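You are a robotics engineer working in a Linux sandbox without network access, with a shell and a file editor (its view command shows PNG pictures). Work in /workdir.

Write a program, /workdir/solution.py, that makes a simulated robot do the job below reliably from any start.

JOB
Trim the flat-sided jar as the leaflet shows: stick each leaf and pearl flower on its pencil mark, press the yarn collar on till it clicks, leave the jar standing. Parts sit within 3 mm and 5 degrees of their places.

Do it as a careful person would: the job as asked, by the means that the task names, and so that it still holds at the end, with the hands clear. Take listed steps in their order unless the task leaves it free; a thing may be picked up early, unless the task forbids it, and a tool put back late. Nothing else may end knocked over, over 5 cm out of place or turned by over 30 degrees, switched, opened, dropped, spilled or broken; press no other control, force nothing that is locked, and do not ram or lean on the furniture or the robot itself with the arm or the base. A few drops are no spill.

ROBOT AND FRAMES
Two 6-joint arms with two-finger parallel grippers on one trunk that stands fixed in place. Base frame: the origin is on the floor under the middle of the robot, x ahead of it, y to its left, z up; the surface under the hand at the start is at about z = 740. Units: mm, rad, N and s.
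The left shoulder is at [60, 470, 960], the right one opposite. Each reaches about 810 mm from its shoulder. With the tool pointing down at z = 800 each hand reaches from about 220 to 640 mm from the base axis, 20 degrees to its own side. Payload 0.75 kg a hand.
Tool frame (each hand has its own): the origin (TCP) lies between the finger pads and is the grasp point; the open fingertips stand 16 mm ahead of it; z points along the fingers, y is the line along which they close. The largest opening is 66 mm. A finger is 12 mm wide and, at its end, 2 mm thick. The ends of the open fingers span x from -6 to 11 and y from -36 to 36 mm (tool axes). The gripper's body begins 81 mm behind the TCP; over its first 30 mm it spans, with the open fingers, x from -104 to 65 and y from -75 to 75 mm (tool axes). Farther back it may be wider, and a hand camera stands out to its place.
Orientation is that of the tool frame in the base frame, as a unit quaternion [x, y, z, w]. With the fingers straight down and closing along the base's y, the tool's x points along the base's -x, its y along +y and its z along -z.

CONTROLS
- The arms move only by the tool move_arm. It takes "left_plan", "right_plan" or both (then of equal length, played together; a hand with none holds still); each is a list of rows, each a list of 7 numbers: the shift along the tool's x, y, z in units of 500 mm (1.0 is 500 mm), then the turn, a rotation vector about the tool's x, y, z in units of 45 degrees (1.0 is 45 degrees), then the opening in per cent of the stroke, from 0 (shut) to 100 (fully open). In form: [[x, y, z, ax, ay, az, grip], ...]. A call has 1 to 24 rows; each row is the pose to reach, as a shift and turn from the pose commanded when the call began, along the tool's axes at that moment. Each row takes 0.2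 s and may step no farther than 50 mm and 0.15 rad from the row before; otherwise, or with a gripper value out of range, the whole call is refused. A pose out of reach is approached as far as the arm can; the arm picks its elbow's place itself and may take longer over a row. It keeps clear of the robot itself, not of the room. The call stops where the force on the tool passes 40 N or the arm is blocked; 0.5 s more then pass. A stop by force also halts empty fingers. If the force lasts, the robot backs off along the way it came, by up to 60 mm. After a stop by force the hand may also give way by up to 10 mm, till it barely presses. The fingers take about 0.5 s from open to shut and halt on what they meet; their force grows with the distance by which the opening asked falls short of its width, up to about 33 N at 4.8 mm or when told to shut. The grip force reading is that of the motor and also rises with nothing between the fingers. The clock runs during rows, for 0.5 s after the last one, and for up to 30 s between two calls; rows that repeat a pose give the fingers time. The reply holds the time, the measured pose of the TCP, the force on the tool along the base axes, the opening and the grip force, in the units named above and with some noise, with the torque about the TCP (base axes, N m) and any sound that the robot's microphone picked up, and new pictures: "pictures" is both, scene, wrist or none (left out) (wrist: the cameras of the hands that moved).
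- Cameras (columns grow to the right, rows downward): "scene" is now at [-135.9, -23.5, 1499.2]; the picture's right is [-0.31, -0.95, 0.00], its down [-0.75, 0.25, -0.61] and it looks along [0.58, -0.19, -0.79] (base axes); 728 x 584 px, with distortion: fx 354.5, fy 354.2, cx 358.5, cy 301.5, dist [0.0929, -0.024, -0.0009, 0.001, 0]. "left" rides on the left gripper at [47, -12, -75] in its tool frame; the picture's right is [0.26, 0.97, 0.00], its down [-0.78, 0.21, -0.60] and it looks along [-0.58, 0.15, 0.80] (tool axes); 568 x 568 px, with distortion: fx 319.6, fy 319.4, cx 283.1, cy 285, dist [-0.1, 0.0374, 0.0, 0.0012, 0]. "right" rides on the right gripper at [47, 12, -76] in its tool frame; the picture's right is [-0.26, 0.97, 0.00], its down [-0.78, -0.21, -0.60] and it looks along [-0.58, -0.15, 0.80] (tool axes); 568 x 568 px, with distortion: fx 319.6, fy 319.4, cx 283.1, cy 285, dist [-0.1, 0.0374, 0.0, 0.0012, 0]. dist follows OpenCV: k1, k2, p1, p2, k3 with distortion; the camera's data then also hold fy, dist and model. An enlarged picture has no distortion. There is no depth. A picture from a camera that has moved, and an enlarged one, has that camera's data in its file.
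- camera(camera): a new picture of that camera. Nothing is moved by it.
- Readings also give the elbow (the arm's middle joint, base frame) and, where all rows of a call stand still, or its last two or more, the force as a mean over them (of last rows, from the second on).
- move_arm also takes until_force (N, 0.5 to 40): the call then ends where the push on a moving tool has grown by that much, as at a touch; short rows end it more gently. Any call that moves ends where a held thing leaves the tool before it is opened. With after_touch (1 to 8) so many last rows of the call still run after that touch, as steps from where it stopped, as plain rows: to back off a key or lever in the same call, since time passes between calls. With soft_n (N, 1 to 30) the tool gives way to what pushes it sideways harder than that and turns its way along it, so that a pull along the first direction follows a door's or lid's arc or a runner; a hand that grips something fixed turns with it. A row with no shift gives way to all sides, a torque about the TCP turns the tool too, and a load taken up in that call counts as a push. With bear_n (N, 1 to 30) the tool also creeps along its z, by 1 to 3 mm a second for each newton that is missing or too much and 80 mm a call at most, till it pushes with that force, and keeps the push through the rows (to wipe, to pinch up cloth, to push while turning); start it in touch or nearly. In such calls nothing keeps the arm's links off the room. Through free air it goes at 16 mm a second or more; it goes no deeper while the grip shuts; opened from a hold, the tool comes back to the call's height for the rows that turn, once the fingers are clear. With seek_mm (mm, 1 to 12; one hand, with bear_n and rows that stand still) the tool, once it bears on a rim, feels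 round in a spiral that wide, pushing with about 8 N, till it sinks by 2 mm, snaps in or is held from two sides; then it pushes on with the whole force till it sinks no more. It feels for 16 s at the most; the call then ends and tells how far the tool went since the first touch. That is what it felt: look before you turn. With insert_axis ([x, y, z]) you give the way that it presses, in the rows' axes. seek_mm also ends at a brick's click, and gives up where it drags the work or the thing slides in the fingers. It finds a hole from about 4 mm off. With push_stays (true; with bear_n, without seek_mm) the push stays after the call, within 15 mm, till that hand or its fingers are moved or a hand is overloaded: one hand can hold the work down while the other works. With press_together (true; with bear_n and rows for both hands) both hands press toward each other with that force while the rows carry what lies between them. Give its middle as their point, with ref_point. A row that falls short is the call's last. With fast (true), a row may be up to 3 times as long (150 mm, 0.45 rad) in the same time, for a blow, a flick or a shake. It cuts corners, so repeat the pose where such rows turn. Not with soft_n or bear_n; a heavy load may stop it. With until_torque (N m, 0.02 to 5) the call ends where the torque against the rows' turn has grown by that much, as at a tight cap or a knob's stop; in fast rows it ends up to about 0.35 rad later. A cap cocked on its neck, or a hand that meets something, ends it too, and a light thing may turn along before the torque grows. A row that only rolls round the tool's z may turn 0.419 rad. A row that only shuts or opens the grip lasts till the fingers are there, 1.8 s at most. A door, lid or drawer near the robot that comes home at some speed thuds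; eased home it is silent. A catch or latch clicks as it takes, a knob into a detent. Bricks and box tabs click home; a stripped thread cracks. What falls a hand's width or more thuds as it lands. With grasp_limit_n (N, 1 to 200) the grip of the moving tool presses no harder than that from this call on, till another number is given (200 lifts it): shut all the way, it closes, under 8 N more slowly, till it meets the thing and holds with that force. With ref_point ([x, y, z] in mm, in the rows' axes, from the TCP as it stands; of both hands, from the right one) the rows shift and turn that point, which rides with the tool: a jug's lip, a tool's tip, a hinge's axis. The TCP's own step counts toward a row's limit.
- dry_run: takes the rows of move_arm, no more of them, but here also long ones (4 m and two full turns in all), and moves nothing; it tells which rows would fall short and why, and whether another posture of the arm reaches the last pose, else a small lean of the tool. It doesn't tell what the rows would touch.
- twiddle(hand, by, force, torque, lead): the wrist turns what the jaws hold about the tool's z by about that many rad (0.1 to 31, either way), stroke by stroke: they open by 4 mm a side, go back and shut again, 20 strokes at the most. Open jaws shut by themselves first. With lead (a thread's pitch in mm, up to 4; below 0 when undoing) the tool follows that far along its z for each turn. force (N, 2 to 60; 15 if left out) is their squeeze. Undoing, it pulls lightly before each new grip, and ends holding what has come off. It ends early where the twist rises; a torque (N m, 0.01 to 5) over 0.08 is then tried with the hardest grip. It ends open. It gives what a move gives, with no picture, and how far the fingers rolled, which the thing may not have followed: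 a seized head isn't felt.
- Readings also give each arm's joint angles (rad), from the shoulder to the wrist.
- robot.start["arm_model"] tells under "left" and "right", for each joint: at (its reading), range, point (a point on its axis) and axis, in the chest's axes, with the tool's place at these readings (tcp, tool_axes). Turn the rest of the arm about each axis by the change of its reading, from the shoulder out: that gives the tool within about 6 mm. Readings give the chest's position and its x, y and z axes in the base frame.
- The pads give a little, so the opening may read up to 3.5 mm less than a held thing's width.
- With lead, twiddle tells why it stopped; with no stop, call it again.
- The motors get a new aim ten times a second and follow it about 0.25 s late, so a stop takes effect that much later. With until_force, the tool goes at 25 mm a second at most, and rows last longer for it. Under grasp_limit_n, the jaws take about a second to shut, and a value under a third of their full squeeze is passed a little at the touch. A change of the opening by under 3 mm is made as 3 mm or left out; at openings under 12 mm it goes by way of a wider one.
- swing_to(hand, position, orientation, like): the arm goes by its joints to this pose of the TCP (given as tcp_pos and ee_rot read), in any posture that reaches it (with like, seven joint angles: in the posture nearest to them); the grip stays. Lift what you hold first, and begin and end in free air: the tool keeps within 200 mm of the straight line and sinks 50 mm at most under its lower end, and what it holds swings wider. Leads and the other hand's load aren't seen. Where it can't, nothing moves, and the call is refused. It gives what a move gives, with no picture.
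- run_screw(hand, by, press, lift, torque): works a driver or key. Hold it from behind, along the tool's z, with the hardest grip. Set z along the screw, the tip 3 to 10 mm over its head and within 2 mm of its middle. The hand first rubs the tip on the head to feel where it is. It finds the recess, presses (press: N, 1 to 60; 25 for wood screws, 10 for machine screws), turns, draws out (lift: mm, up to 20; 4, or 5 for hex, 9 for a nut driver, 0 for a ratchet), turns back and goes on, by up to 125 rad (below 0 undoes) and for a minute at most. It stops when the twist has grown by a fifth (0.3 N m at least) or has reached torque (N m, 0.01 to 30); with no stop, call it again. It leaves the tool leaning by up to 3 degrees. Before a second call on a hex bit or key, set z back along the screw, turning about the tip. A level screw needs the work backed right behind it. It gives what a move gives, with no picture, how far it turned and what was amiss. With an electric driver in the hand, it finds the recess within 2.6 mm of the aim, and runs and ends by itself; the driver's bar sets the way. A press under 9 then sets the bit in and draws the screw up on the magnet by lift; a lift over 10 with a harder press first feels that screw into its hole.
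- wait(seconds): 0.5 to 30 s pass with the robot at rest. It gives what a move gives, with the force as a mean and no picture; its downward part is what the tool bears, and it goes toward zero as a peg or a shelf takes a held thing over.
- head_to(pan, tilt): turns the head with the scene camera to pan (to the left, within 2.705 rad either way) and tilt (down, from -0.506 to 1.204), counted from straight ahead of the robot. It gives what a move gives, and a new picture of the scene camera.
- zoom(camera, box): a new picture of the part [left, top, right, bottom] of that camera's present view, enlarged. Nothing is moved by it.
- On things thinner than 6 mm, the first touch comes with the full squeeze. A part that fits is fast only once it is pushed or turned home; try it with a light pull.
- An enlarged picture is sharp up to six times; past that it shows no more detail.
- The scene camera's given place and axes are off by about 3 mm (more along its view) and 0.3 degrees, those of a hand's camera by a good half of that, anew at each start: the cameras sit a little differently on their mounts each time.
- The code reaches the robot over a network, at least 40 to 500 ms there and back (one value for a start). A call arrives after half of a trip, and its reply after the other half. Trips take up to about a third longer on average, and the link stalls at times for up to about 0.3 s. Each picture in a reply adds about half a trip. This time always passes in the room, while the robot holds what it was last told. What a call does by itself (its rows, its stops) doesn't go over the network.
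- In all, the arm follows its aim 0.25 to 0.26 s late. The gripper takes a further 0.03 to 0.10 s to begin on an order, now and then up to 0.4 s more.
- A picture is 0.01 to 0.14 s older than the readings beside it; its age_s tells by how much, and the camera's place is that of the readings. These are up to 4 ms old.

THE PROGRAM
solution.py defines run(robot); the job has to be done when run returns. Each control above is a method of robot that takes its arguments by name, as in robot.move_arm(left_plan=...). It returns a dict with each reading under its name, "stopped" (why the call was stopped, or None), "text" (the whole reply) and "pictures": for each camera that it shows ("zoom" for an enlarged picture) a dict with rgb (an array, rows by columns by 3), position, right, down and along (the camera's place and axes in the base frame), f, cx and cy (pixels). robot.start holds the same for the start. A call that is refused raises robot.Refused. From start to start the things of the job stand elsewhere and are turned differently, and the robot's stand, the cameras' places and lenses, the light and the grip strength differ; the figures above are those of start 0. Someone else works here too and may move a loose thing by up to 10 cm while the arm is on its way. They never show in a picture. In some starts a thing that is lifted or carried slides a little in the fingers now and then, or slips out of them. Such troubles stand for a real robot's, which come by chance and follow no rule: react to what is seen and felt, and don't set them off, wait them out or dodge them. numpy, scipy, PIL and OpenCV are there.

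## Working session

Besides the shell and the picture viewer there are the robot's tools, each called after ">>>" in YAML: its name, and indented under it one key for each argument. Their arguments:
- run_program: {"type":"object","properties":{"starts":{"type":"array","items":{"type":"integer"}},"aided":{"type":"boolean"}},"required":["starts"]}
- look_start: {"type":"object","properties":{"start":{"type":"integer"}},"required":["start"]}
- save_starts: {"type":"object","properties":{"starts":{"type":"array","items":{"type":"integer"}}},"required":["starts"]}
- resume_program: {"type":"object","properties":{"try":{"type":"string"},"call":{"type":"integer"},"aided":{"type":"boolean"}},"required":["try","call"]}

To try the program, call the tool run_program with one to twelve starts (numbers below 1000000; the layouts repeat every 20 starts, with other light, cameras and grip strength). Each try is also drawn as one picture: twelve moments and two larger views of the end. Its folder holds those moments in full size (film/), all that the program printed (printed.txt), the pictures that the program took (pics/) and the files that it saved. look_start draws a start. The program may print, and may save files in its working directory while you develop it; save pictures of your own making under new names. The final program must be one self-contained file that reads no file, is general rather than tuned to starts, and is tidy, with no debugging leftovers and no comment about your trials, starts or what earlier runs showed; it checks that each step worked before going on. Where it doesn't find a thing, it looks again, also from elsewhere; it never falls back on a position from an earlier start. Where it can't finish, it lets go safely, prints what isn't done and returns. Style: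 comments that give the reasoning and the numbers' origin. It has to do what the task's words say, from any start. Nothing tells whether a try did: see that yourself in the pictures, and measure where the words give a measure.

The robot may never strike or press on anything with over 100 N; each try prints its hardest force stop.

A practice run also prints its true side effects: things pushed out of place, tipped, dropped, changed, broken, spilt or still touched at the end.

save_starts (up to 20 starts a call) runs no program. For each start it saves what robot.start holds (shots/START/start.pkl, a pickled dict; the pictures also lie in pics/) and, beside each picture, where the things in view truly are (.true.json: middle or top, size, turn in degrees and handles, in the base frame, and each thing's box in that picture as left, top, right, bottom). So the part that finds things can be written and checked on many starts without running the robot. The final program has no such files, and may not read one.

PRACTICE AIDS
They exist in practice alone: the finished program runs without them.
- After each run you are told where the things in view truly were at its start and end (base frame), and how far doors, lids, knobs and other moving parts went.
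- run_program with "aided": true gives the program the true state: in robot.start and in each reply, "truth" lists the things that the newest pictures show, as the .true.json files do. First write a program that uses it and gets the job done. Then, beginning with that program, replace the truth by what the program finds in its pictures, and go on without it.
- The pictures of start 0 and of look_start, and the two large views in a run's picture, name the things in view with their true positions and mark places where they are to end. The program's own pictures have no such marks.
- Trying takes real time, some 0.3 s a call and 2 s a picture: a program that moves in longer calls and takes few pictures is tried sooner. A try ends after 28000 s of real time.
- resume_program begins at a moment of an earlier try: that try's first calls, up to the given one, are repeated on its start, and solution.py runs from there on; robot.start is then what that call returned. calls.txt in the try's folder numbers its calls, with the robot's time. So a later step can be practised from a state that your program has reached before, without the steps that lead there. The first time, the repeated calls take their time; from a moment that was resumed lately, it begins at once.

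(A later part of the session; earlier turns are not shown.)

```bash
cd /workdir && cat src/d_arm.py src/e_plan.py
```

```text
JOINTS = [0, 1, 3, 4, 5, 6]
LAG = np.array([[-4.5, -27, -12, -4, -6, -4], [4.5, -5, 4, 4, 4, 4]]) * 1e-3
RUN_IN = np.array([-12, -10, -15, -15, 10, -15]) * 1e-3
BODY = np.array([(-104, 15, -100), (-104, -15, -100), (0, 75, -60), (0, -75, -60)])
GIVE = np.array([0, 1 / 265, 1 / 227, 0, 0, 0])


class Trouble(Exception):
    """A step didn't work out."""


class Rest:
    """A spell in which a thing lies still: the first idea of its middle's pose, and how unsure its x, y, z (mm) and
    heading (rad) are."""

    def __init__(self, prior, spread):
        self.prior, self.spread = prior, np.array(spread, float)


class Thing:
    def __init__(self, shape, T, spread):
        self.shape = shape
        self.put(T, spread)

    def put(self, T, spread):
        self.T, self.rest = T, Rest(T @ shift(*self.shape.middle), spread)


class Arm:
    def __init__(self, robot, name):
        self.robot, self.name = robot, name
        start = robot.start
        model = start['arm_model'][name]
        chest = np.array([0, 0, start['chest position'][2]])
        self.zero = np.array(model['at'])[JOINTS]
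        self.limits = np.array(model['range'])[JOINTS]
        self.axes = np.array(model['axis'])[JOINTS]
        self.axes /= np.linalg.norm(self.axes, axis=1)[:, None]
        self.points = np.array(model['point'])[JOINTS] + chest
        self.home = pose(Rotation.from_matrix(np.array(model['tool_axes']).T).as_matrix(), model['tcp'] + chest)
        self.offsets = np.zeros(6)
        self.bias = np.array([1, -5, -4, 3, -1, 1]) * 1e-3
        self.held, self.heard, self.parked = None, '', False
        self.read(start)
        self.aim, self.in_step = self.q + LAG.mean(0), False
        self.grip = 100.0
        self.lens = Picture(start['pictures'][name])
        self.cast = self.lens.grey_cast()
        self.mount = self.given_mount = inv(self.fk(self.q)[0]) @ self.lens.T
        self.tilt = np.zeros(3)
        self.rests, self.sights, self.covariance = {}, [], None

    def fk(self, q):
        R, t = np.eye(3), np.zeros(3)
        axes, points = np.empty((6, 3)), np.empty((6, 3))
        for i, (axis, point) in enumerate(zip(self.axes, self.points)):
            axes[i], points[i] = R @ axis, R @ point + t
            R = R @ turn(axis * (q[i] - self.zero[i]))
            t = points[i] - R @ point
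        T = pose(R, t) @ self.home
        return T, np.vstack([np.cross(axes, T[:3, 3] - points).T, axes.T])

    def ik(self, T, q):
        """Joint readings near q at which the tool truly is at T, or None."""
        q = q + self.offsets
        weight = np.r_[1, 1, 1, 300, 300, 300]
        for _ in range(40):
            now, J = self.fk(q)
            e, J = gap(now, T) * weight, J * weight[:, None]
            if abs(e).max() < 0.01:
                q = q - self.offsets
                return q if (q > self.limits[:, 0] + 0.03).all() and (q < self.limits[:, 1] - 0.03).all() else None
            step = np.linalg.solve(J.T @ J + np.eye(6), J.T @ e)
            q = q + step * min(1, 0.4 / max(abs(step).max(), 1e-9))
        return None

    def posture(self, T):
        """The joints for the pose T with the elbow up and the wrist bent down, or None."""
        d = T[:3, 3] - 200 * T[:3, 2] - self.points[1]
        reach = norm(d)
        if reach > 598:
            return None
        bend = np.arccos(reach / 606)
        mirror = self.axes[0, 2]
        q = np.array([mirror * np.arctan2(d[1], d[0]), 1.385 - bend - np.arcsin(d[2] / reach), 2 * bend + 0.195, 0, 0, 0])
        wrist = Rotation.from_matrix(self.fk(q)[0][:3, :3].T @ T[:3, :3])
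        q[3:] = wrist.as_euler('ZYZ') * [mirror, 1, mirror]
        q = self.ik(T, q)
        if q is None or q[4] < 0.3 or (apply(self.fk(q)[0], BODY) < [196, np.inf, 836]).all(1).any():
            return None
        return q

    def agree(self, q, said):
        """The joints near q that put the tool at the pose that was read: it has more digits than they have."""
        T, J = self.fk(q)
        weight = np.r_[10, 10, 10, 1500, 1500, 1500]
        return q + np.linalg.lstsq(np.vstack([J * weight[:, None], 1000 * np.eye(6)]),
                                   np.r_[gap(T, said) * weight, np.zeros(6)], rcond=None)[0]

    def read(self, reply):
        self.reply = reply
        said = pose(Rotation.from_quat(reply[self.name + '_ee_rot']).as_matrix(), reply[self.name + '_tcp_pos'])
        self.q = self.agree(np.array(reply[self.name + '_joint angles'])[JOINTS], said)
        self.opening = reply[self.name + '_grip_width']
        self.force = np.array(reply[self.name + '_ft_force'])
        self.heard += str(reply.get('heard') or '')

    @property
    def tool(self):
        return self.fk(self.q + self.offsets)[0]

    def camera_at(self, q):
        return self.fk(q + self.offsets)[0] @ self.mount @ pose(turn(self.tilt))

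    def look(self, box=None):
        if box is None:
            picture = Picture(self.robot.camera(camera=self.name)['pictures'][self.name], self.cast)
        else:
            picture = Picture(self.robot.zoom(camera=self.name, box=box)['pictures']['zoom'], self.cast)
        self.q = picture.q = self.agree(self.q, picture.T @ inv(self.given_mount))
        picture.T = self.camera_at(self.q)
        picture.clear = between_fingers(picture, self.mount, self.opening)
        return picture

    def look_at(self, points, margin):
        """An enlarged picture that holds the points with so many mm around them."""
        self.lens.T = self.camera_at(self.q)
        return self.look(self.lens.box(points, margin))

    def send(self, aims, **options):
        """Moves through joint aims. Rows count from the last command, so that is what is kept track of."""
        path = [self.aim]
        for aim in aims:
            step = gap(self.fk(path[-1])[0], self.fk(aim)[0])
            n = int(max(norm(step[:3]) / 45, norm(step[3:]) / 0.135)) + 1
            path += list(np.linspace(path[-1], aim, n + 1)[1:])
        for first in range(1, len(path), 24):
            back, rows = inv(self.fk(self.aim)[0]), []
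            for self.aim in path[first:first + 24]:
                step = back @ self.fk(self.aim)[0]
                rows.append([*map(float, np.r_[step[:3, 3] / 500, rotvec(step[:3, :3]) / (np.pi / 4)]), self.grip])
            self.read(self.robot.move_arm(**{self.name + '_plan': rows}, **options))
            if self.reply['stopped'] or 'out of reach' in self.reply['text']:
                self.aim, self.in_step = self.q + LAG.mean(0), False
                raise Trouble(f"the {self.name} arm fell short: {self.reply['stopped'] or 'out of reach'}")

    def solve(self, poses, q):
        qs = [q]
        for T in poses:
            q = self.ik(T, q)
            if q is None:
                return None
            qs.append(q)
        return np.array(qs)

    def postures(self, poses):
        """The joints for these poses, or None unless the tool can go through them without the wrist unwinding."""
        qs = []
        for T in poses:
            q = self.posture(T)
            if q is None or (abs(q[[3, 5]]) > 2.85).any() or (qs and abs(q - qs[-1]).max() > 1.3):
                return None
            qs.append(q)
        return np.array(qs)

    def bearing(self, q, force):
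        """How far the aims must lie beyond q for the tool to push down with this force (below 0: to bear a load)."""
        return -force * self.fk(q)[1][2] / 1000 * GIVE

    def follow(self, qs, load=0.0):
        if qs is None:
            raise Trouble(f"the way leads out of the {self.name} arm's reach")
        lag, aims = np.clip(self.aim - self.q, *LAG), []
        for step, q in zip(np.diff(qs, axis=0), qs[1:]):
            lag = np.where(step > 4e-4, LAG[1], np.where(step < -4e-4, LAG[0], lag))
            aims.append(q + lag + self.bearing(q, -load))
        self.send(aims)

    def move(self, T, step=20, load=0.0):
        """In a straight line to T."""
        start = self.tool
        d = gap(start, T)
        n = int(max(norm(d[:3]) / step, norm(d[3:]) / 0.09)) + 1
        self.follow(self.solve([between(start, T, (i + 1) / n) for i in range(n)], self.q), load)

    def travel(self, T, over):
        """Through free air to T: up to the height `over`, across and down. The wrist turns by its joints."""
        goal = self.posture(T)
        if goal is None:
            raise Trouble(f"a pose is out of the {self.name} arm's reach")
        a, b = self.tool[:3, 3], T[:3, 3]
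        if norm(a[:2] - b[:2]) < 25:
            over = 0
        corners = np.array([[*a, 0], [*a[:2], max(a[2], over), 0], [*b[:2], max(b[2], over), 1], [*b, 1]])
        qs = [self.q]
        for first, last in zip(corners, corners[1:]):
            n = int(np.ceil(max(norm((last - first)[:3]) / 35, (last - first)[3] * abs(goal - self.q).max() / 0.1)))
            for point in np.linspace(first, last, n + 1)[1:]:
                seed = self.q + (goal - self.q) * point[3]
                q = self.ik(pose(self.fk(seed + self.offsets)[0][:3, :3], point[:3]), seed)
                qs.append(seed if q is None else q)
        self.parked = False
        self.follow(np.array(qs))
        if not self.in_step:
            self.swing(T)

    def approach(self, T, within=1.0, tries=4, learn=True):
        """Comes down on T so that every joint arrives from the same side, again while the readings miss it."""
        q = self.ik(T, self.q)
        if q is None:
            raise Trouble(f"a pose is out of the {self.name} arm's reach")
        J = self.fk(q + self.offsets)[1]
        up = np.linalg.solve(J, [0, 0, 7, 0, 0, 0])
        for attempt in range(tries):
            aim = q + self.bias
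            before = aim + 2 * up + RUN_IN - 0.7 * (LAG[1] - LAG[0]) * (RUN_IN < 0)
            lift = [self.aim + 2 * up] if self.tool[2, 3] < T[2, 3] + 8 else [(self.aim + before) / 2]
            self.send(lift + [before, before, aim + 2 * up + RUN_IN / 2, aim + 2 * up, aim + up, aim + up / 3, aim])
            miss = gap(T, self.tool)
            dbg('   approach', miss[:3], np.degrees(miss[3:]), np.round(self.bias * 1e3, 1), self.force)
            if learn:
                self.bias -= 0.4 * np.linalg.solve(J, np.clip(miss, -2.5, 2.5) * [1, 1, 1, 0, 0, 1])
            if max(norm(miss[:2]), abs(miss[2])) < within * (1 + 0.2 * attempt):
                break
        return miss

    def push(self, force, rows):
        """Presses straight down from where the tool rests, eases off again, and tells how hard it pressed."""
        aim, more = self.aim.copy(), self.bearing(self.q, force)
        self.send([aim + more / 2] + [aim + more] * rows)
        pressed, T = self.force[2], self.tool
        self.send([aim + more / 2, aim])
        return pressed, T

    def swing(self, T):
        q = self.posture(T)
        T = self.fk(q)[0]
        self.read(self.robot.swing_to(hand=self.name, position=T[:3, 3].tolist(),
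                                      orientation=Rotation.from_matrix(T[:3, :3]).as_quat().tolist(),
                                      like=np.insert(q, 2, 0).tolist()))
        self.aim, self.in_step = q, True

    def jaws(self, opening, force=200):
        self.grip = float(np.clip(opening / 0.655, 0, 100))
        self.send([self.aim] * 2, grasp_limit_n=force)

    def outward(self, point):
        """The direction from the shoulder to the point, in degrees."""
        return np.degrees(np.arctan2(*(point - self.points[1])[1::-1]))

    def view(self, point, distance, lean, side=0, roll=0):
        """The tool's pose from which the camera sees the point just over the fingertips."""
        R = rot_z(self.outward(point) + side) @ rot_y(-lean) @ rot_z(roll) @ DOWN
        return pose(R, point - R @ [47 - 0.25 * distance, 0, distance - 75])

    def park(self):
        if not self.parked:
            self.travel(pose(DOWN, [300, np.sign(self.points[1, 1]) * 470, 1000]), 930)
            self.parked = True

    def find_mount(self):
        views = []
        for opening in (20, 66):
            self.jaws(opening)
            views.append((self.look([134, 70, 434, 370]), self.opening))
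        mount, share = fit_mount(views, self.given_mount)
        dbg('mount', (inv(self.given_mount) @ mount)[:3, 3], share)
        if share > 0.6:
            self.mount = mount
        return share > 0.6

    def landmark(self, rest):
        x = self.rests[rest]
        return pose(turn([0, 0, x[3]]) @ rest.prior[:3, :3], rest.prior[:3, 3] + x[:3])

    def sensitivity(self, rest, q, point):
        """How a sight of a landmark at this point changes with all the unknowns, and the covariance of the play."""
        tool, J = self.fk(q + self.offsets)
        camera = self.camera_at(q)
        H = np.zeros((6, 9 + 4 * len(self.rests)))
        H[:, :6] = np.vstack([J[:3] - skew(point - tool[:3, 3]) @ J[3:], J[3:]])
        H[:, 6:9] = np.vstack([-skew(point - camera[:3, 3]) @ camera[:3, :3], camera[:3, :3]])
        H[[0, 1, 2, 5], 9 + 4 * list(self.rests).index(rest) + np.arange(4)] = -1
        return H, H[:, :6] @ H[:, :6].T * 1e-6 + np.diag([0.04] * 3 + [1e-6] * 3)

    def calibrate(self):
        spread = np.concatenate([[0.03] * 6, [0.006] * 3, *[rest.spread for rest in self.rests]])
        for first in (True, False, False):
            x = np.concatenate([self.offsets, self.tilt, *self.rests.values()])
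            rows, misses = [np.diag(1 / spread)], [x / spread]
            for rest, q, relative, covariance in self.sights:
                seen = self.camera_at(q) @ relative
                H, play = self.sensitivity(rest, q, seen[:3, 3])
                whiten = np.linalg.inv(np.linalg.cholesky(covariance + play))
                miss = whiten @ gap(self.landmark(rest), seen)
                trust = 1 if first else 1 / np.sqrt(1 + miss @ miss / 30)
                rows.append(trust * whiten @ H)
                misses.append(trust * miss)
            A = np.vstack(rows)
            self.covariance = np.linalg.inv(A.T @ A)
            x = x - self.covariance @ A.T @ np.concatenate(misses)
            self.offsets, self.tilt = x[:6], x[6:9]
            self.rests = dict(zip(self.rests, x[9:].reshape(-1, 4)))

    def expect(self, thing, q):
        """The pose of the thing's middle as it should be met in the posture q, and the covariance of that."""
        if thing.rest not in self.rests:
            self.rests[thing.rest] = np.zeros(4)
            self.calibrate()
        middle = self.landmark(thing.rest)
        H, play = self.sensitivity(thing.rest, q, middle[:3, 3])
        return middle, H @ self.covariance @ H.T + play

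    def doubt(self, thing, T):
        """By about how many mm the tool would miss the thing when sent to T."""
        q = self.posture(T)
        return np.sqrt(np.trace(self.expect(thing, self.q if q is None else q)[1][:3, :3]))

    def see(self, thing, picture=None):
        """Looks for the thing near where it should be; if it is there, its pose and the calibration are brought up
        to date."""
        shape, centre = thing.shape, shift(*thing.shape.middle)
        middle, doubt = self.expect(thing, self.q)
        spread = np.sqrt(np.diag(doubt))
        expected, reach = middle @ inv(centre), min(3 * norm(spread[:3]) + 6, 50)
        picture = picture or self.look_at(apply(expected, shape.cloud), 0.6 * reach)
        fit = recognise(picture, shape, expected, spread, reach)
        if fit is None:
            dbg('  see', shape.kind, 'NOT FOUND', self.robot.n, expected[:3, 3], spread[:3])
            return None
        miss = gap(middle, fit.T @ centre)
        surprise = miss @ np.linalg.solve(doubt + fit.covariance, miss)
        dbg('  see', shape.kind, self.robot.n, 'miss', miss * [1, 1, 1, 57, 57, 57], 'sd', spread[:3], f'chi {surprise:.0f} share {fit.share:.2f} face {fit.face:.2f} swell {fit.swell:.2f} pearls {fit.pearls:.2f}')
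        if norm(miss[3:5]) > 0.07 + 4 * norm(spread[3:5]):
            return None
        if surprise > 35:
            moved = shift(*miss[:2], 0) @ about(expected, middle[:3, 3], turn([0, 0, miss[5]]))
            thing.put(moved, (15, 15, thing.rest.spread[2], 0.3))
            self.expect(thing, self.q)
        self.sights.append((thing.rest, picture.q, inv(picture.T) @ fit.T @ centre, fit.covariance))
        self.locate(thing)
        picture.T = self.camera_at(picture.q)
        return fit

    def locate(self, thing):
        """Brings the calibration up to date, and the thing's pose. The newest sight, which must be of this thing,
        also tells of the play that the arm has in its present posture."""
        self.calibrate()
        _, q, relative, covariance = self.sights[-1]
        middle = self.landmark(thing.rest)
        play = self.sensitivity(thing.rest, q, middle[:3, 3])[1]
        local = play @ np.linalg.solve(play + covariance, gap(middle, self.camera_at(q) @ relative))
        thing.T = pose(turn([0, 0, local[5]]) @ middle[:3, :3], middle[:3, 3] + local[:3]) @ shift(*-thing.shape.middle)


TIP = np.array([3.5, 0, 16])
PAD = np.array([2.7, 0, 6])


def neck_grip(lean, around=0):
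    """The tool in the jar's frame: `lean` degrees off the jar's axis, `around` degrees from the marked side."""
    R = rot_y(around) @ rot_x(lean - 90) @ np.array([[0, -1.0, 0], [-1, 0, 0], [0, 0, -1]])
    a = np.radians(lean)
    return pose(R, np.array([0, 114.5 + 6 * np.sin(a) + 10 * np.cos(a), -25]) - R @ PAD)


def top_grip(height, turned=0, lean=0):
    """The tool in a part's frame: from above, with the fingertips' lower corner at this height."""
    R = rot_z(turned) @ rot_y(lean) @ DOWN
    return pose(R, np.array([0, 0, height + 5.2 * abs(R[2, 0])]) - R @ TIP)


def raised(T, height):
    return shift(0, 0, height) @ T


def backed(T):
    """The tool drawn back along its fingers till they are clear of the jar's neck."""
    return T @ shift(0, 0, -45)


def hovering(T, shape=None):
    """The tool so far above and behind its place that the camera sees that place past the fingertips, or past
    the collar in them."""
    return raised(T, 50) @ shift(-25, 0, 0) if shape is COLLAR else raised(T, 42) @ shift(-10, 0, 0)


def flipped(J):
    return J @ shift(0, 0, -50) @ pose(rot_y(180))


def is_upright(J):
    return J[2, 1] > 0.9


def rising(J, n=15):
    """Poses that tip a lying jar up over the edge of its foot."""
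    edge = np.r_[apply(J, [0, 0, -25])[:2], TABLE]
    axis = np.cross(J[:3, 1], [0, 0, 1])
    return [about(J, edge, turn(axis * f * np.pi / 2)) for f in np.linspace(0, 1, n + 1)]


def on_its_back(J):
    return J @ shift(0, 0, -50) @ pose(rot_x(-90)) @ shift(0, 0, 50)


def gliding(J, to, angle, n=None):
    """Poses that take a standing jar's axis to a place while it turns by an angle."""
    neck = apply(J, NECK)
    way = np.r_[to[:2] - neck[:2], 0]
    n = n or int(max(norm(way) / 15, abs(angle) / 6)) + 1
    return [shift(*way * f) @ about(J, neck, rot_z(angle * f)) for f in np.linspace(0, 1, n + 1)]


def outline(left, right, low, high):
    """Points round a rectangle."""
    return along(np.array([(left, low, 0), (right, low, 0), (right, high, 0), (left, high, 0)], float), 44, 0, 0)[:, :3]


FOOT = outline(-38, 38, -50, 0)[:, [0, 2, 1]]
BED = outline(-40, 40, -50, 135)


class Table:
    """What is known to be table, and what lies on it."""

    def __init__(self, picture, boards):
        self.boards, self.things = boards, []
        corners = np.vstack([apply(B, BOARD.cloud) for B in boards])
        xs, ys = corners[:, 0].min() - 4 - np.arange(0, 200, 4), np.linspace(*[B[1, 3] for B in boards], 40)
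        grid = np.stack(np.meshgrid(xs, ys, [TABLE]), -1)[:, :, 0]
        light = sample(picture.tints(corners[0], 1), picture.project(grid))[..., 2]
        edge = np.median(abs(light[:, 3:] - light[:, :-3]), 0) > 0.1
        if edge.any():
            corners = np.vstack([corners, grid[[0, -1], edge.argmax()]])
        self.far = corners[:, 0].max()
        self.rim = ConvexHull(corners[:, :2]).equations

    def within(self, points):
        return -(points[..., :2] @ self.rim[:, :2].T + self.rim[:, 2]).max(-1)

    def off_boards(self, points):
        """The distance to the nearest board, below 0 over one."""
        points = np.concatenate([points[..., :2], 0 * points[..., :1]], -1)
        return np.min([(abs(apply(inv(B), points)[..., :2]) - [100, 120]).max(-1) for B in self.boards], 0)

    def off_things(self, points, but=None):
        return np.min([np.linalg.norm(points[..., :2] - thing.T[:2, 3], axis=-1) - thing.shape.radius
                       for thing in self.things if thing is not but] + [np.full(points.shape[:-1], 999.0)], 0)

    def room(self, points):
        return np.minimum(self.off_boards(points), self.off_things(points))

    def places(self, step):
        """A grid over the table."""
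        grid = np.stack(np.meshgrid(np.arange(200, 750, step), np.arange(-650, 650, step), [0.0]), -1).reshape(-1, 3)
        return grid[self.within(grid) > 0]


def tipping(arm, J):
    """The grip and the joints' way for tipping up a jar that lies at J, with the run-in at both ends; or None."""
    up = J[2, :3]
    for lean, aside in ((70, 0), (70, -12), (70, 12), (70, -22), (70, 22), (60, -22), (60, 22)):
        grip = neck_grip(lean, np.degrees(np.arctan2(up[0], up[2])) + aside)
        path = [T @ grip for T in rising(J, 3)]
        if arm.postures([backed(path[0]), *path, backed(path[-1])]) is not None:
            return grip
    return None


def beyond_reach(arms, J, places=np.zeros(3)):
    """By how much the farthest mark of a lying jar, shifted by each of `places`, is too far for its arm."""
    marks = apply(J, [mark[:3, 3] for mark in MARKS]) + places[..., None, :]
    shoulders = np.array([arms[part is FLOWER].points[1] for part in PARTS])
    return np.linalg.norm((marks - shoulders)[..., :2], axis=-1).max(-1) - 592


def choose_bed(table, arms):
    """Where to lay the jar down: with the most to spare to the boards, the table's rim and the arms' reach."""
    places, options = table.places(6), []
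    for yaw in range(10, 71, 5):
        J = lying(0, 0, yaw)
        spots = places[beyond_reach(arms, J, places) < 0]
        bed = spots[:, None] + apply(J, BED)
        spare = np.min([table.room(bed).min(1), table.within(bed[:, BED[:, 1] < 100]).min(1),
                        -beyond_reach(arms, J, spots),
                        605 - np.linalg.norm((spots + apply(J, NECK) - arms[1].points[1])[:, :2], axis=1)], 0)
        options += [(min(s, 25) - 0.03 * x - 0.05 * abs(yaw - 40), x, y, yaw) for s, (x, y, _) in zip(spare, spots) if s > 2]
    for _, x, y, yaw in sorted(options, reverse=True):
        if all(tipping(arms[1], lying(x + d, y + d, yaw)) is not None for d in (-10, 0, 8)):
            return lying(x, y, yaw)
    raise Trouble('there is no room to lay the jar down')


def choose_meeting(table, arms, J):
    """Where to stand the jar for the collar: both arms must reach it from straight above."""
    places = table.places(6)
    reach = np.max([np.linalg.norm((places - arm.points[1])[:, :2], axis=1) for arm in arms], 0)
    foot = places[:, None] + apply(J, FOOT) - apply(J, NECK)
    spare = np.min([table.room(foot).min(1), table.within(foot).min(1), 580 - reach], 0)
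    if spare.max() < 2:
        raise Trouble('there is no room to stand the jar where both arms reach it')
    return places[spare.argmax()]


def carrying(arm, J, to, angle):
    """The grip on a standing jar and the way round in which the arm can carry and turn it; or None."""
    for lean in (0, 15, 30, 45):
        options = []
        for way in (angle, angle - np.copysign(360, angle))[:1 + (abs(angle) > 90)]:
            for around in range(0, 360, 20):
                grip = neck_grip(lean, around)
                path = [T @ grip for T in gliding(J, to, way, int(abs(way) / 45) + 2)]
                qs = arm.postures([backed(path[0]), *path, backed(path[-1])])
                if qs is not None:
                    options.append((abs(qs[:, 5]).max() + abs(qs[:, 3]).max() + abs(way) / 100, around, way))
        if options:
            _, around, way = min(options)
            return neck_grip(lean, around), way
    return None


def choose_grip(arm, table, shape, here, there, height, turns=(0, 180)):
    """The part's frame (of those that look alike) and the grip on it that suit both taking it and putting it down."""
    for lean in (0, 15, -15, 30, -30):
        options = []
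        for turned in turns:
            grip = top_grip(height, turned, lean)
            for P in [here @ pose(rot_z(a)) for a in range(0, 360, shape.period)]:
                ends = [arm.postures([T @ grip, hovering(T @ grip, held)]) for T, held in ((P, None), (there, shape))]
                if ends[0] is not None and ends[1] is not None:
                    bracket = apply(P @ grip, [-104, 0, -90])
                    cost = abs(ends[0][0, 5]) + abs(ends[1][0, 5]) + max(0, bracket[0] - table.far) / 40
                    options.append((cost, P, grip))
        if options:
            return min(options, key=lambda option: option[0])[1:]
    raise Trouble(f'the {arm.name} arm cannot reach a part or its place')
```

```bash
cd /workdir && cat src/f_scene.py
```

```text
class Scene:
    """The head's camera, which finds things to about 8 mm while both arms are parked."""

    def __init__(self, robot):
        self.robot = robot
        self.whole = Picture(robot.head_to(pan=0, tilt=0.95)['pictures']['scene'])
        self.whole.cast = self.whole.grey_cast()

    def look(self):
        self.whole = Picture(self.robot.camera(camera='scene')['pictures']['scene'], self.whole.cast)

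    def look_at(self, points, margin):
        reply = self.robot.zoom(camera='scene', box=self.whole.box(points, margin))
        return Picture(reply['pictures']['zoom'], self.whole.cast)

    def find_boards(self):
        guesses = [pose(rot_z(angle), (0, 0, TABLE)) for angle in range(0, 180, 8)]
        fits = [Fit([self.whole], BOARD, T, [20, 20, 2, 0.003, 0.003, 0.2])
                for _, T in scan(self.whole, BOARD, guesses, (450, 0), (170, 525), 350)[:4]]
        boards = [fit.T for fit in fits if fit.share > 0.65][:2]
        if len(boards) < 2:
            raise Trouble('the two boards are not to be seen')
        return sorted(boards, key=lambda B: -B[1, 3])

    def find_jar(self, shape, last):
        """The jar's pose, standing or lying, and whether it is known which of its wide sides has the marks."""
        on_side = pose(rot_y(90), (25, 0, -12))
        kinds = [[standing(0, 0, yaw) for yaw in range(0, 180, 15)],
                 [lying(0, 0, yaw) for yaw in range(0, 360, 12)],
                 [lying(0, 0, yaw) @ on_side for yaw in range(0, 360, 12)]]
        if last is not None and not is_upright(last):
            kinds[:2] = kinds[1::-1]
        spread = [20, 20, 3, 0.005, 0.005, 0.2]
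        for guesses in kinds:
            for _, T in scan(self.whole, shape, guesses, (450, 0), (190, 330), 110)[:3]:
                rough = Fit([self.whole], shape, T, spread, (5, 3, 2, 2))
                if rough.share < 0.55:
                    continue
                picture = self.look_at(apply(rough.T, shape.cloud), 25)
                fits = [Fit([picture], shape, J, spread) for J in (rough.T, flipped(rough.T))]
                dbg('  jar?', rough.T[:3, 3], [(round(f.share, 2), round(f.face, 2), f.face_shown) for f in fits])
                fits.sort(key=lambda fit: (fit.good, fit.face_shown, -fit.T[1, 2]))
                if fits[1].good:
                    found = fits[1].T
                    level = min((J for T in guesses for J in (T, flipped(T))), key=lambda J: norm(gap(J, found)[3:]))
                    J = pose(turn([0, 0, gap(level, found)[5]]) @ level[:3, :3], [*found[:2, 3], level[2, 3]])
                    return J, fits[0].face_shown or fits[1].face_shown
        raise Trouble('the jar is not to be seen')

    def resting(self, table, jar, T):
        """Moves a pose along the line of sight to what the thing can lie on: with the doubt about its height."""
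        eye = self.whole.T[:3, 3]

        def at(height):
            return shift(*(T[:3, 3] - eye) * (height - T[2, 3]) / (T[2, 3] - eye[2])) @ T

        u, v, _ = apply(inv(jar.T), at(TABLE + 50)[:3, 3])
        if jar.T[2, 2] > 0.9 and abs(u) < 36 and 0 < v < 110:
            return at(TABLE + 50), 2
        if table.off_boards(at(TABLE + 18)[:3, 3]) < 0:
            return at(TABLE + 26), 6
        return at(TABLE), 2

    def find_loose(self, table, jar, wanted, disproved):
        """As many loose things of each shape as are wanted, if they show: on the boards first, then round them."""
        guesses = {COLLAR: collar_poses(), FLOWER: [shift(0, 0, TABLE + 25)],
                   LEAF: [pose(rot_z(angle), (0, 0, TABLE + 25)) for angle in range(0, 180, 12)]}
        left, right = (B[:2, 3] for B in table.boards)
        things = []
        for middle in (left, right, (left + right) / 2 - [40, 0], left + [0, 200], right - [0, 200]):
            missing = [shape for shape in guesses if sum(thing.shape is shape for thing in things) < wanted[shape]]
            if not missing:
                break
            picture = self.look_at([*middle, TABLE + 25], 160)
            if jar.T[2, 2] < 0.9:
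                picture.hide(apply(jar.T, jar.shape.cloud))
            for k, T in jar.shape.stuck.items():
                picture.hide(apply(jar.T @ T, PARTS[k].cloud * 1.25))
            for shape in missing:
                for thing in things:
                    picture.hide(apply(thing.T, thing.shape.cloud * 1.15))
                slack = 0.2 if shape is COLLAR else 0.003
                for score, T in scan(picture, shape, guesses[shape], middle, (180, 180), 120)[:wanted[shape] + 3]:
                    fit = Fit([picture], shape, T, [3, 3, 2, slack, slack, 0.2])
                    T, height = (fit.T, 6) if shape is COLLAR else self.resting(table, jar, fit.T)
                    dbg('  loose?', shape.kind, T[:3, 3], f'{score:.2f} {fit.share:.2f} {fit.pearls:.2f}') if score > 0.3 or fit.good else 0
                    if (fit.good and score > LEAST_SCORE[shape] and table.within(T[:3, 3]) > -70
                            and sum(thing.shape is shape for thing in things) < wanted[shape]
                            and all(norm(T[:2, 3] - place[:2]) > 12 for place in disproved)):
                        things.append(Thing(shape, T, (6, 6, height, 1.0 if shape is FLOWER else 0.1)))
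        return things


LEAST_SCORE = {COLLAR: 0.25, LEAF: 0.45, FLOWER: 0.35}


def collar_poses():
    """The collar lying flat, or leaning on a board's edge, which tilts it by about 40 degrees."""
    return [shift(0, 0, TABLE + 20)] + [pose(rot_z(a) @ rot_y(40), (0, 0, TABLE + 22)) for a in range(0, 360, 30)]
```

```bash
cd /workdir && cat src/g_job.py
```

```text
JAR_WEIGHT = 4.0
OVER_PARTS, OVER_JAR = 832.0, 910.0
WIDTHS = {LEAF: 11.0, FLOWER: 15.5, COLLAR: 51.0}
LEVELS = TABLE + np.array([0, 18, 30, 50])
SEAT = pose(rot_x(-90), (0, 120, -25))


class Job:
    def __init__(self, robot):
        self.robot = robot
        self.arms = self.left, self.right = Arm(robot, 'left'), Arm(robot, 'right')
        self.scene = self.table = self.jar = None
        self.face_known = self.collar_on = False
        self.disproved = []

    @property
    def over(self):
        return OVER_JAR if self.jar is None or is_upright(self.jar.T) else OVER_PARTS

    def alone(self, arm):
        """The arms work in turn, the other one out of the way."""
        (self.left if arm is self.right else self.right).park()
        return arm

    def survey(self):
        for arm in self.arms:
            arm.park()
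        for arm in self.arms:
            if arm.mount is arm.given_mount:
                arm.find_mount()
        if self.scene is None:
            self.scene = Scene(self.robot)
        else:
            self.scene.look()
        self.table = Table(self.scene.whole, self.scene.find_boards())
        shape = self.jar.shape if self.jar else Jar()
        J, self.face_known = self.scene.find_jar(shape, self.jar and self.jar.T)
        self.jar = Thing(shape, J, (6, 6, 0.3, 0.04))
        left = [part for k, part in enumerate(PARTS) if k not in shape.stuck]
        wanted = {COLLAR: int(not self.collar_on), LEAF: left.count(LEAF), FLOWER: left.count(FLOWER)}
        self.table.things = self.scene.find_loose(self.table, self.jar, wanted, self.disproved)
        dbg('SURVEY', self.robot.n, J[:3, 3], heading(J), self.face_known, [(t.shape.kind, t.T[:3, 3].round().tolist()) for t in self.table.things])

    # ---- the jar

    def jar_views(self, arm):
        """Poses in the arm's reach from which its camera sees the jar, the marked side first."""
        jar = self.jar
        middle = apply(jar.T, jar.shape.middle)
        if is_upright(jar.T):
            face = wrap(np.degrees(np.arctan2(-jar.T[1, 2], -jar.T[0, 2])) - arm.outward(middle))
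            near = np.clip(face, -90, 90)
            views = [(240, 40, near, 0), (240, 35, near * 0.4, 0), (230, 22, near * 0.7, 55), (230, 22, near * 0.7, -55),
                     (240, 30, 0, 0), (260, 45, 0, 0), (240, 30, -near * 0.4, 0)]
        else:
            views = [(250, 20, 0, 0), (210, 25, 0, 55), (210, 25, 0, -55), (180, 10, 0, 0), (230, 35, 40, 0), (230, 35, -40, 0)]
        return [V for V in (arm.view(middle, *view) for view in views) if arm.posture(V) is not None]

    def watch_jar(self, arm, T, always=True):
        """Looks at the jar from as many sides as it takes for the tool to come to T within about 1.5 mm."""
        jar, seen, missed = self.jar, 0, 0
        for V in self.jar_views(arm):
            if (seen or not always) and arm.doubt(jar, T) < 1.7:
                return
            self.alone(arm).travel(V, self.over)
            fit = arm.see(jar)
            if fit is None and not self.face_known:
                jar.put(flipped(jar.T), jar.rest.spread)
                fit = arm.see(jar)
                self.face_known = fit is not None
                if fit is None:
                    jar.put(flipped(jar.T), jar.rest.spread)
            seen, missed = seen + (fit is not None), missed + (fit is None)
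            self.face_known |= fit is not None and fit.face_shown
            if missed > seen + 1:
                break
        dbg('  watched', seen, missed, arm.doubt(jar, T))
        if not seen or arm.doubt(jar, T) > 3.5:
            raise Trouble('the jar is not where it was')

    def take_jar(self, arm, grip):
        jar = self.jar
        self.watch_jar(arm, jar.T @ grip, always=False)
        self.alone(arm).jaws(64)
        arm.travel(backed(jar.T @ grip), self.over + 20)
        before = jar.T
        if arm.see(jar) is None or norm(gap(before, jar.T)[:3]) > 12:
            raise Trouble('the jar is not where it was')
        for _ in range(3):
            arm.move(jar.T @ grip, step=12)
            dbg('  neck', gap(jar.T @ grip, arm.tool)[:3])
            if norm(gap(jar.T @ grip, arm.tool)[:3]) < 2:
                break
        if norm(gap(jar.T @ grip, arm.tool)[:3]) > 5:
            raise Trouble("the hand does not get to the jar's neck")
        held = inv(arm.tool) @ jar.T
        held[1, 3] -= apply(held, NECK)[1]
        arm.jaws(0)
        arm.held = (jar, held)
        self.check_grip(arm)
        return inv(held)

    def check_grip(self, arm):
        """The pads give, so the opening reads up to 3.5 mm under the width of what is held."""
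        width = WIDTHS.get(arm.held[0].shape, 42.0)
        if not width - 4.5 < arm.opening < width + 3:
            dbg('  LOST', arm.opening, self.robot.n)
            if arm.opening < 2:
                arm.held = None
            raise Trouble(f'the {arm.name} hand has not got what it should hold')

    def leave_jar(self, arm, J):
        self.check_grip(arm)
        arm.jaws(60)
        arm.held = None
        self.jar.put(J, (4, 4, 0.3, 0.06))
        arm.move(backed(arm.tool), step=12)

    def carry_jar(self, to, angle):
        """Takes the standing jar to a place and turns it, or as much of that as one arm can do in one grip."""
        J = self.jar.T
        hops = [(to, angle), (to, 0), (choose_meeting(self.table, self.arms, J), 0)]
        for (to, angle), arm in [(hop, arm) for hop in hops for arm in self.arms[::-1]]:
            plan = norm(apply(J, NECK)[:2] - to[:2]) + abs(angle) > 5 and carrying(arm, J, to, angle)
            if plan:
                break
        else:
            raise Trouble('no arm can carry the jar from where it stands')
        dbg('CARRY', self.robot.n, arm.name, to, plan[1])
        grip = self.take_jar(arm, plan[0])
        path = gliding(self.jar.T, to, plan[1] - wrap(heading(self.jar.T) - heading(J)) * (angle != 0))
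        swept = np.array([apply(T, FOOT) for T in path])
        lift = 58 if self.table.off_things(swept).min() < 5 else 30 if self.table.off_boards(swept).min() < 5 else 10
        arm.move(raised(path[0], lift) @ grip, step=8, load=JAR_WEIGHT)
        self.check_grip(arm)
        arm.follow(arm.solve([raised(T, lift) @ grip for T in path[1:]], arm.q), JAR_WEIGHT)
        dbg('  carried', gap(raised(path[-1], lift) @ grip, arm.tool) * [1, 1, 1, 57, 57, 57])
        self.check_grip(arm)
        arm.move(path[-1] @ grip, step=5)
        dbg('  down', gap(path[-1] @ grip, arm.tool) * [1, 1, 1, 57, 57, 57], arm.force)
        self.leave_jar(arm, path[-1])

    def tip_jar(self):
        """Lays the standing jar on its back, or stands the lying one up, with the edge of its foot on the table."""
        down = is_upright(self.jar.T)
        plans = [(arm, tipping(arm, on_its_back(self.jar.T) if down else self.jar.T)) for arm in self.arms[::-1]]
        plans = [plan for plan in plans if plan[1] is not None]
        if not plans:
            raise Trouble('no arm can stand the jar up where it lies')
        arm, grip = plans[0]
        dbg('TIP', self.robot.n, down, arm.name)
        grip = self.take_jar(arm, grip)
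        path = rising(on_its_back(self.jar.T))[::-1] if down else rising(self.jar.T)
        arm.follow(arm.solve([raised(T, 2) @ grip for T in path[:-1]], arm.q), JAR_WEIGHT / 2)
        self.check_grip(arm)
        arm.move(path[-1] @ grip, step=4)
        dbg('  down', gap(path[-1] @ grip, arm.tool) * [1, 1, 1, 57, 57, 57], arm.force)
        self.leave_jar(arm, path[-1])

    def lay_jar(self):
        """Gets the jar on its back where both arms reach its marks."""
        for _ in range(6):
            if self.jar.T[2, 2] > 0.9 and beyond_reach(self.arms, self.jar.T) < 4:
                return
            if is_upright(self.jar.T):
                arm = self.right if self.jar.T[1, 3] < 120 else self.left
                self.watch_jar(arm, self.jar.T @ neck_grip(30), always=not self.face_known)
                J = self.jar.T
                bed = apply(on_its_back(J), BED)
                if (beyond_reach(self.arms, on_its_back(J)) > -5 or self.table.room(bed).min() < 3
                        or self.table.within(bed[BED[:, 1] < 100]).min() < 0 or tipping(self.right, on_its_back(J)) is None):
                    goal = rising(choose_bed(self.table, self.arms))[-1]
                    self.carry_jar(apply(goal, NECK), wrap(heading(goal) - heading(J)))
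                    continue
            self.tip_jar()
        raise Trouble('the jar could not be laid down')

    def stand_jar(self):
        """Gets the jar standing where the left arm reaches it from straight above."""
        if not is_upright(self.jar.T):
            self.tip_jar()
        self.check_trim()
        for _ in range(3):
            if norm((apply(self.jar.T, NECK) - self.left.points[1])[:2]) < 582:
                return
            self.carry_jar(choose_meeting(self.table, self.arms, self.jar.T), 0)
        raise Trouble('the jar could not be brought to the left arm')

    # ---- leaves and flowers

    def loose(self, shape):
        """The loose thing of this shape that is nearest to the jar, where it might be in the way."""
        things = [thing for thing in self.table.things if thing.shape is shape]
        if not things:
            raise Trouble('a part is not to be seen')
        return min(things, key=lambda thing: norm((thing.T[:3, 3] - apply(self.jar.T, self.jar.shape.middle))[:2]))

    def look_round(self, arm, part):
        """A slanted look, which with the one from above gives the part's height. Glitter may glare from one side."""
        for side in (0, 45, -45):
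            V = arm.view(part.T[:3, 3], 175, 30, side)
            if arm.posture(V) is not None:
                self.alone(arm).travel(V, self.over)
                if arm.see(part):
                    return
        self.disproved.append(part.T[:3, 3])
        raise Trouble('a part is not where it was')

    def take_part(self, arm, part, grip, opening):
        """Grips a part that the hand hovers over and has just seen."""
        arm.jaws(opening)
        arm.approach(part.T @ grip, within=1.3)
        held = inv(arm.tool) @ part.T
        held[1, 3] = 0
        arm.jaws(0, 200 if part.shape is COLLAR else 12)
        dbg('  took', self.robot.n, arm.opening, held[:3, 3], arm.force)
        arm.held = (part, held)
        self.check_grip(arm)

    def look_with(self, arm, points):
        """A picture of the held part and the points. It tells anew how the part sits in the fingers."""
        self.check_grip(arm)
        part, held = arm.held
        picture = arm.look_at(np.vstack([apply(arm.tool @ held, part.shape.cloud), points]), 6)
        if part.shape is not FLOWER:
            slack = 0.05 if part.shape is COLLAR else 0.003
            fit = recognise(picture, part.shape, arm.tool @ held, np.array([1, 1, 0.4, slack, slack, 0.06]), 6)
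            slid = gap(arm.tool @ held, fit.T) if fit else np.zeros(6)
            dbg('  in hand', self.robot.n, fit and (slid * [1, 1, 1, 57, 57, 57], round(fit.share, 2)))
            if norm(slid[:3]) > 2 or (part.shape is LEAF and abs(slid[5]) > 0.06):
                arm.held = (part, inv(arm.tool) @ fit.T)
        picture.hide(apply(arm.tool @ arm.held[1], part.shape.cloud * 1.15))
        return picture

    def set_part(self, arm, k, grip):
        """Carries the held part to mark k, lets it go there and hovers over it."""
        jar, part = self.jar, arm.held[0]
        for _ in range(2):
            before = jar.T
            arm.travel(hovering(jar.T @ MARKS[k] @ grip), OVER_PARTS)
            if arm.see(jar, self.look_with(arm, apply(jar.T @ MARKS[k], ring(30, 0)))) is None:
                raise Trouble('the jar is not where it was')
            if norm(gap(before, jar.T)[:3]) < 8:
                break
        held = arm.held[1]
        T = jar.T @ MARKS[k] @ grip
        lies = T @ held
        miss = gap(lies, jar.T @ MARKS[k])
        T = shift(*miss[:2], 0.4 + max(miss[2], -0.5)) @ about(T, lies[:3, 3], turn([0, 0, miss[5]]))
        arm.approach(T, within=0.9)
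        self.check_grip(arm)
        dbg('  set', self.robot.n, arm.force)
        arm.jaws(WIDTHS[part.shape] + 5)
        arm.held = None
        part.put(jar.T @ MARKS[k], (3, 3, 0.3, 0.15))
        self.rise(arm, T)

    def rise(self, arm, T):
        arm.follow(arm.solve([raised(T, 4), raised(T, 12), raised(T, 28), hovering(T)], arm.q))

    def check_part(self, arm, part, k):
        """Where the part lies in the frame of mark k, from one picture of both it and the jar."""
        jar = self.jar
        picture = arm.look_at(apply(jar.T @ MARKS[k], ring(36, 0)), 0)
        if arm.see(part, picture) is None:
            raise Trouble('a part is not where it was put')
        picture.hide(apply(part.T, part.shape.cloud * 1.2))
        if arm.see(jar, picture) is None:
            raise Trouble('the jar is not where it was')
        off = inv(jar.T @ MARKS[k]) @ part.T
        dbg(' OFF', k, off[:3, 3], heading(off))
        return off

    def stick(self, k):
        shape, arm = PARTS[k], self.arms[PARTS[k] is FLOWER]
        self.lay_jar()
        jar, part = self.jar, self.loose(shape)
        dbg('STICK', k, self.robot.n, arm.reply['clock'])
        _, grip = choose_grip(arm, self.table, shape, part.T, jar.T @ MARKS[k], 0.5)
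        self.watch_jar(arm, jar.T @ MARKS[k] @ grip, always=False)
        self.look_round(arm, part)
        P, grip = choose_grip(arm, self.table, shape, part.T, jar.T @ MARKS[k], 0.5)
        arm.travel(hovering(P @ grip), OVER_PARTS)
        rest = part.rest
        if arm.see(part) is None or part.rest is not rest:
            raise Trouble('a part is not where it was')
        level = LEVELS[abs(LEVELS - part.T[2, 3]).argmin()]
        dbg('  level', part.T[2, 3])
        rest.prior[2, 3], rest.spread[2] = level + shape.middle[2], 0.4
        arm.locate(part)
        part.T = part.T @ pose(rot_z(shape.period * round(wrap(heading(P) - heading(part.T)) / shape.period)))
        room = 7 if level == LEVELS[-1] else 14
        for attempt in range(4):
            self.take_part(arm, part, grip, WIDTHS[shape] + room)
            self.set_part(arm, k, grip)
            off, room = self.check_part(arm, part, k), 7
            if norm(off[:2, 3]) < 1.7 + 0.2 * attempt and abs(heading(off)) < 2.8 + 0.3 * attempt:
                break
        else:
            raise Trouble('a part will not lie on its mark')
        top = part.T @ shift(0, 0, shape.cloud[:, 2].max()) @ grip
        arm.jaws(0)
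        arm.approach(raised(top, 0.7), within=1.3)
        pressed, T = arm.push(12, 5)
        dbg('  pressed', self.robot.n, pressed, gap(top, T)[:3], arm.heard)
        self.rise(arm, top)
        off = self.check_part(arm, part, k)
        if pressed < 6 or abs(gap(top, T)[2]) > 3.5:
            raise Trouble('a part was not pressed on')
        jar.shape.stuck[k] = MARKS[k] @ off
        self.table.things.remove(part)

    def check_trim(self):
        """With the jar standing, a part that did not stick has fallen off."""
        jar, missing = self.jar, set(self.jar.shape.stuck)
        for arm in self.arms[::-1]:
            for V in self.jar_views(arm)[:3]:
                self.alone(arm).travel(V, OVER_JAR)
                picture = arm.look_at(apply(jar.T, jar.shape.cloud), 20)
                fit = arm.see(jar, picture)
                if fit is None:
                    raise Trouble('the jar is not where it was')
                if not fit.face_shown:
                    continue
                fits = {k: Fit([picture], PARTS[k], jar.T @ jar.shape.stuck[k], [1, 1, 1, 0.02, 0.02, 0.02], (3, 2, 1, 0.7))
                        for k in missing}
                dbg('  trim', self.robot.n, [(k, round(f.share, 2), round(f.pearls, 2)) for k, f in fits.items()])
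                missing = {k for k in missing if not fits[k].good}
                if not missing:
                    return
        for k in missing:
            del jar.shape.stuck[k]
        raise Trouble('a part has come off the jar')

    # ---- the collar

    def find_collar(self, arm, collar):
        """Fits the collar, tilt and all, to two pictures from different sides."""
        pictures, T = [], collar.T
        for view in ((200, 25, 0, 0), (170, 5, 0, 0), (190, 25, 50, 0), (190, 25, -50, 0), (230, 40, 0, 0)):
            V = arm.view(T[:3, 3], *view)
            if arm.posture(V) is None:
                continue
            self.alone(arm).travel(V, self.over)
            picture = arm.look_at(T[:3, 3], 65)
            guesses = [T] + [shift(*T[:2, 3], 0) @ G for G in collar_poses()]
            for _, G in search(picture, COLLAR, guesses, 35)[:1]:
                fit = Fit(pictures + [picture], COLLAR, G, [8, 8, 8, 0.3, 0.3, 0.3], (5, 3, 2, 1, 0.7))
                dbg('  collar', self.robot.n, fit.T[:3, 3], fit.T[:3, 2], fit.share)
                if fit.good:
                    pictures.append(picture)
                    T = fit.T
            if len(pictures) == 2:
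                collar.put(T, collar.rest.spread)
                return
        raise Trouble('the collar is not where it was')

    def put_aside(self, arm):
        """Puts what the hand holds on the nearest free spot of the table or a board."""
        part, held = arm.held
        places = self.table.places(10)
        off = self.table.off_boards(places)
        jar = np.linalg.norm(places[:, None, :2] - apply(self.jar.T, self.jar.shape.cloud)[:, :2], axis=-1).min(1)
        spare = np.min([abs(off), self.table.off_things(places, part), self.table.within(places), jar - 35], 0)
        places[:, 2] = TABLE + 18 * (off < 0)
        now = arm.tool @ held
        lowest = min(apply(now, part.shape.cloud)[:, 2].min(), apply(arm.tool, TIP)[2])
        free = places[spare > part.shape.radius + 20]
        for place in sorted(free, key=lambda place: norm(place[:2] - now[:2, 3]) + 0.5 * norm(place - arm.points[1])):
            T = shift(*place - [*now[:2, 3], lowest - 0.5]) @ arm.tool
            if arm.postures([T, hovering(T)]) is not None:
                arm.travel(raised(T, 35), self.over)
                arm.approach(T, within=3, learn=False)
                arm.jaws(WIDTHS[part.shape] + 12)
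                arm.held = None
                part.put(T @ held, (5, 5, 3, 0.1))
                arm.move(raised(T, 45))
                return
        raise Trouble('there is no room to put a part down')

    def take_collar(self, arm, collar):
        """A leaning collar is gripped where its wall is upright, and laid flat first."""
        for _ in range(3):
            self.find_collar(arm, collar)
            axis, middle = collar.T[:3, 2] * np.sign(collar.T[2, 2]), collar.T[:3, 3]
            flat = axis[2] > 0.98
            here = pose(rot_z(np.degrees(np.arctan2(axis[1], axis[0]))), middle)
            if flat:
                P, grip = choose_grip(arm, self.table, COLLAR, here, self.jar.T @ SEAT, -3, range(0, 360, 30))
            else:
                P, grip = choose_grip(arm, self.table, LEAF, here, here, -1)
            arm.jaws(66)
            arm.travel(hovering(P @ grip), self.over)
            tilt = np.eye(4) if flat else inv(P) @ collar.T
            fit = recognise(arm.look_at(middle, 40), COLLAR, P @ tilt, np.array([1.5, 1.5, 0.5, 0.01, 0.01, 0.01]), 10)
            if fit is None:
                raise Trouble('the collar is not where it was')
            dbg('  over collar', fit.T[:3, 3] - middle, fit.share)
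            collar.T = pose(P[:3, :3], fit.T[:3, 3])
            self.take_part(arm, collar, grip, 66)
            if flat:
                return grip
            arm.held = (collar, arm.held[1] @ tilt)
            arm.move(raised(arm.tool, 40), step=10)
            self.check_grip(arm)
            self.put_aside(arm)
        raise Trouble('the collar will not lie flat')

    def press_collar(self):
        self.stand_jar()
        arm, jar, collar = self.left, self.jar, self.loose(COLLAR)
        dbg('COLLAR', self.robot.n, arm.reply['clock'])
        self.watch_jar(arm, jar.T @ neck_grip(0, 90))
        grip = self.take_collar(arm, collar)
        for _ in range(3):
            arm.travel(hovering(jar.T @ SEAT @ grip, COLLAR), OVER_JAR + 10)
            before = jar.T
            if arm.see(jar, self.look_with(arm, apply(jar.T, jar.shape.cloud))) is None:
                raise Trouble('the jar is not where it was')
            T = jar.T @ SEAT @ grip
            T = shift(*gap(T @ arm.held[1], jar.T @ SEAT)[:3]) @ T
            arm.approach(raised(T, 20), within=1.0)
            self.check_grip(arm)
            arm.heard = ''
            arm.move(raised(T, 1), step=4)
            dbg('  on neck', gap(T, arm.tool)[:3], arm.force, arm.heard)
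            if gap(T, arm.tool)[2] < 8:
                break
            arm.move(raised(T, 30), step=8)
        else:
            raise Trouble('the collar will not go over the neck')
        for force in (12, 18, 24, 29):
            if not arm.heard:
                pressed, at = arm.push(force, 3)
                dbg('  push', force, pressed, gap(T, at)[:3], arm.heard)
        arm.jaws(66)
        arm.held = None
        arm.move(raised(T, 22), step=8)
        if not arm.heard:
            arm.jaws(45)
            arm.approach(raised(T, 12), within=1.5, learn=False)
            for force in (20, 26, 31):
                if not arm.heard:
                    pressed, at = arm.push(force, 3)
                    dbg('  rim push', force, pressed, gap(T, at)[:3], arm.heard)
        self.collar_on = bool(arm.heard)
        arm.move(raised(T, 50), step=10)
        self.table.things.remove(collar)
        fit = recognise(arm.look_at(apply(jar.T, NECK), 50), COLLAR, jar.T @ SEAT, np.array([2, 2, 2, 0.05, 0.05, 0.01]), 10)
        dbg('  seated', self.robot.n, fit and (gap(jar.T @ SEAT, fit.T), fit.share))
        if not self.collar_on:
            raise Trouble('the collar did not click')

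    # ---- the whole

    def let_go(self, arm):
        """Sets down what the hand may hold and draws the hand back."""
        if arm.held and arm.held[0].shape in WIDTHS and arm.opening > 4:
            arm.move(raised(arm.tool, max(0, self.over - arm.tool[2, 3])))
            self.put_aside(arm)
        elif arm.held and arm.opening > 4:
            taken = self.jar.T @ inv(arm.held[1])
            if norm(gap(taken, arm.tool)[:3]) > 8:
                arm.move(raised(arm.tool, 15))
                arm.move(raised(taken, arm.tool[2, 3] - taken[2, 3] if is_upright(arm.tool @ arm.held[1]) else 15))
                arm.move(taken, step=5)
            arm.jaws(60)
        arm.held = None
        if not arm.parked and arm.tool[2, 3] < self.over:
            T = backed(arm.tool)
            arm.move(T if arm.posture(T) is not None else raised(arm.tool, 30), step=12)

    def left_to_do(self):
        names = ['leaf'] * 3 + ['flower'] * 4
        return ([f'{name} {k + 1}' for k, name in enumerate(names) if self.jar is None or k not in self.jar.shape.stuck]
                + ['the collar'] * (not self.collar_on))

    def work(self):
        """Does the next step till none is left. After any trouble the hands are cleared and all is looked for anew."""
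        troubles, fresh = [], False
        while self.left_to_do() and troubles.count(self.left_to_do()) < 5 and len(troubles) < 15:
            try:
                if not fresh:
                    for arm in self.arms:
                        self.let_go(arm)
                    self.survey()
                    fresh = True
                bare = [k for k in range(7) if k not in self.jar.shape.stuck]
                self.stick(bare[0]) if bare else self.press_collar()
            except (Trouble, self.robot.Refused) as trouble:
                print('Looking again:', trouble)
                dbg('TROUBLE', self.robot.n, trouble)
                troubles.append(self.left_to_do())
                fresh = False
        for arm in self.arms:
            for clear in (lambda: self.let_go(arm), arm.park):
                try:
                    clear()
                except (Trouble, self.robot.Refused) as trouble:
                    print('While clearing the hands:', trouble)
        print('Not done: ' + ', '.join(self.left_to_do()) if self.left_to_do() else 'The jar is trimmed.')
        dbg('END', self.robot.n, self.left.reply['clock'], np.degrees(self.left.offsets), np.degrees(self.right.offsets))
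```

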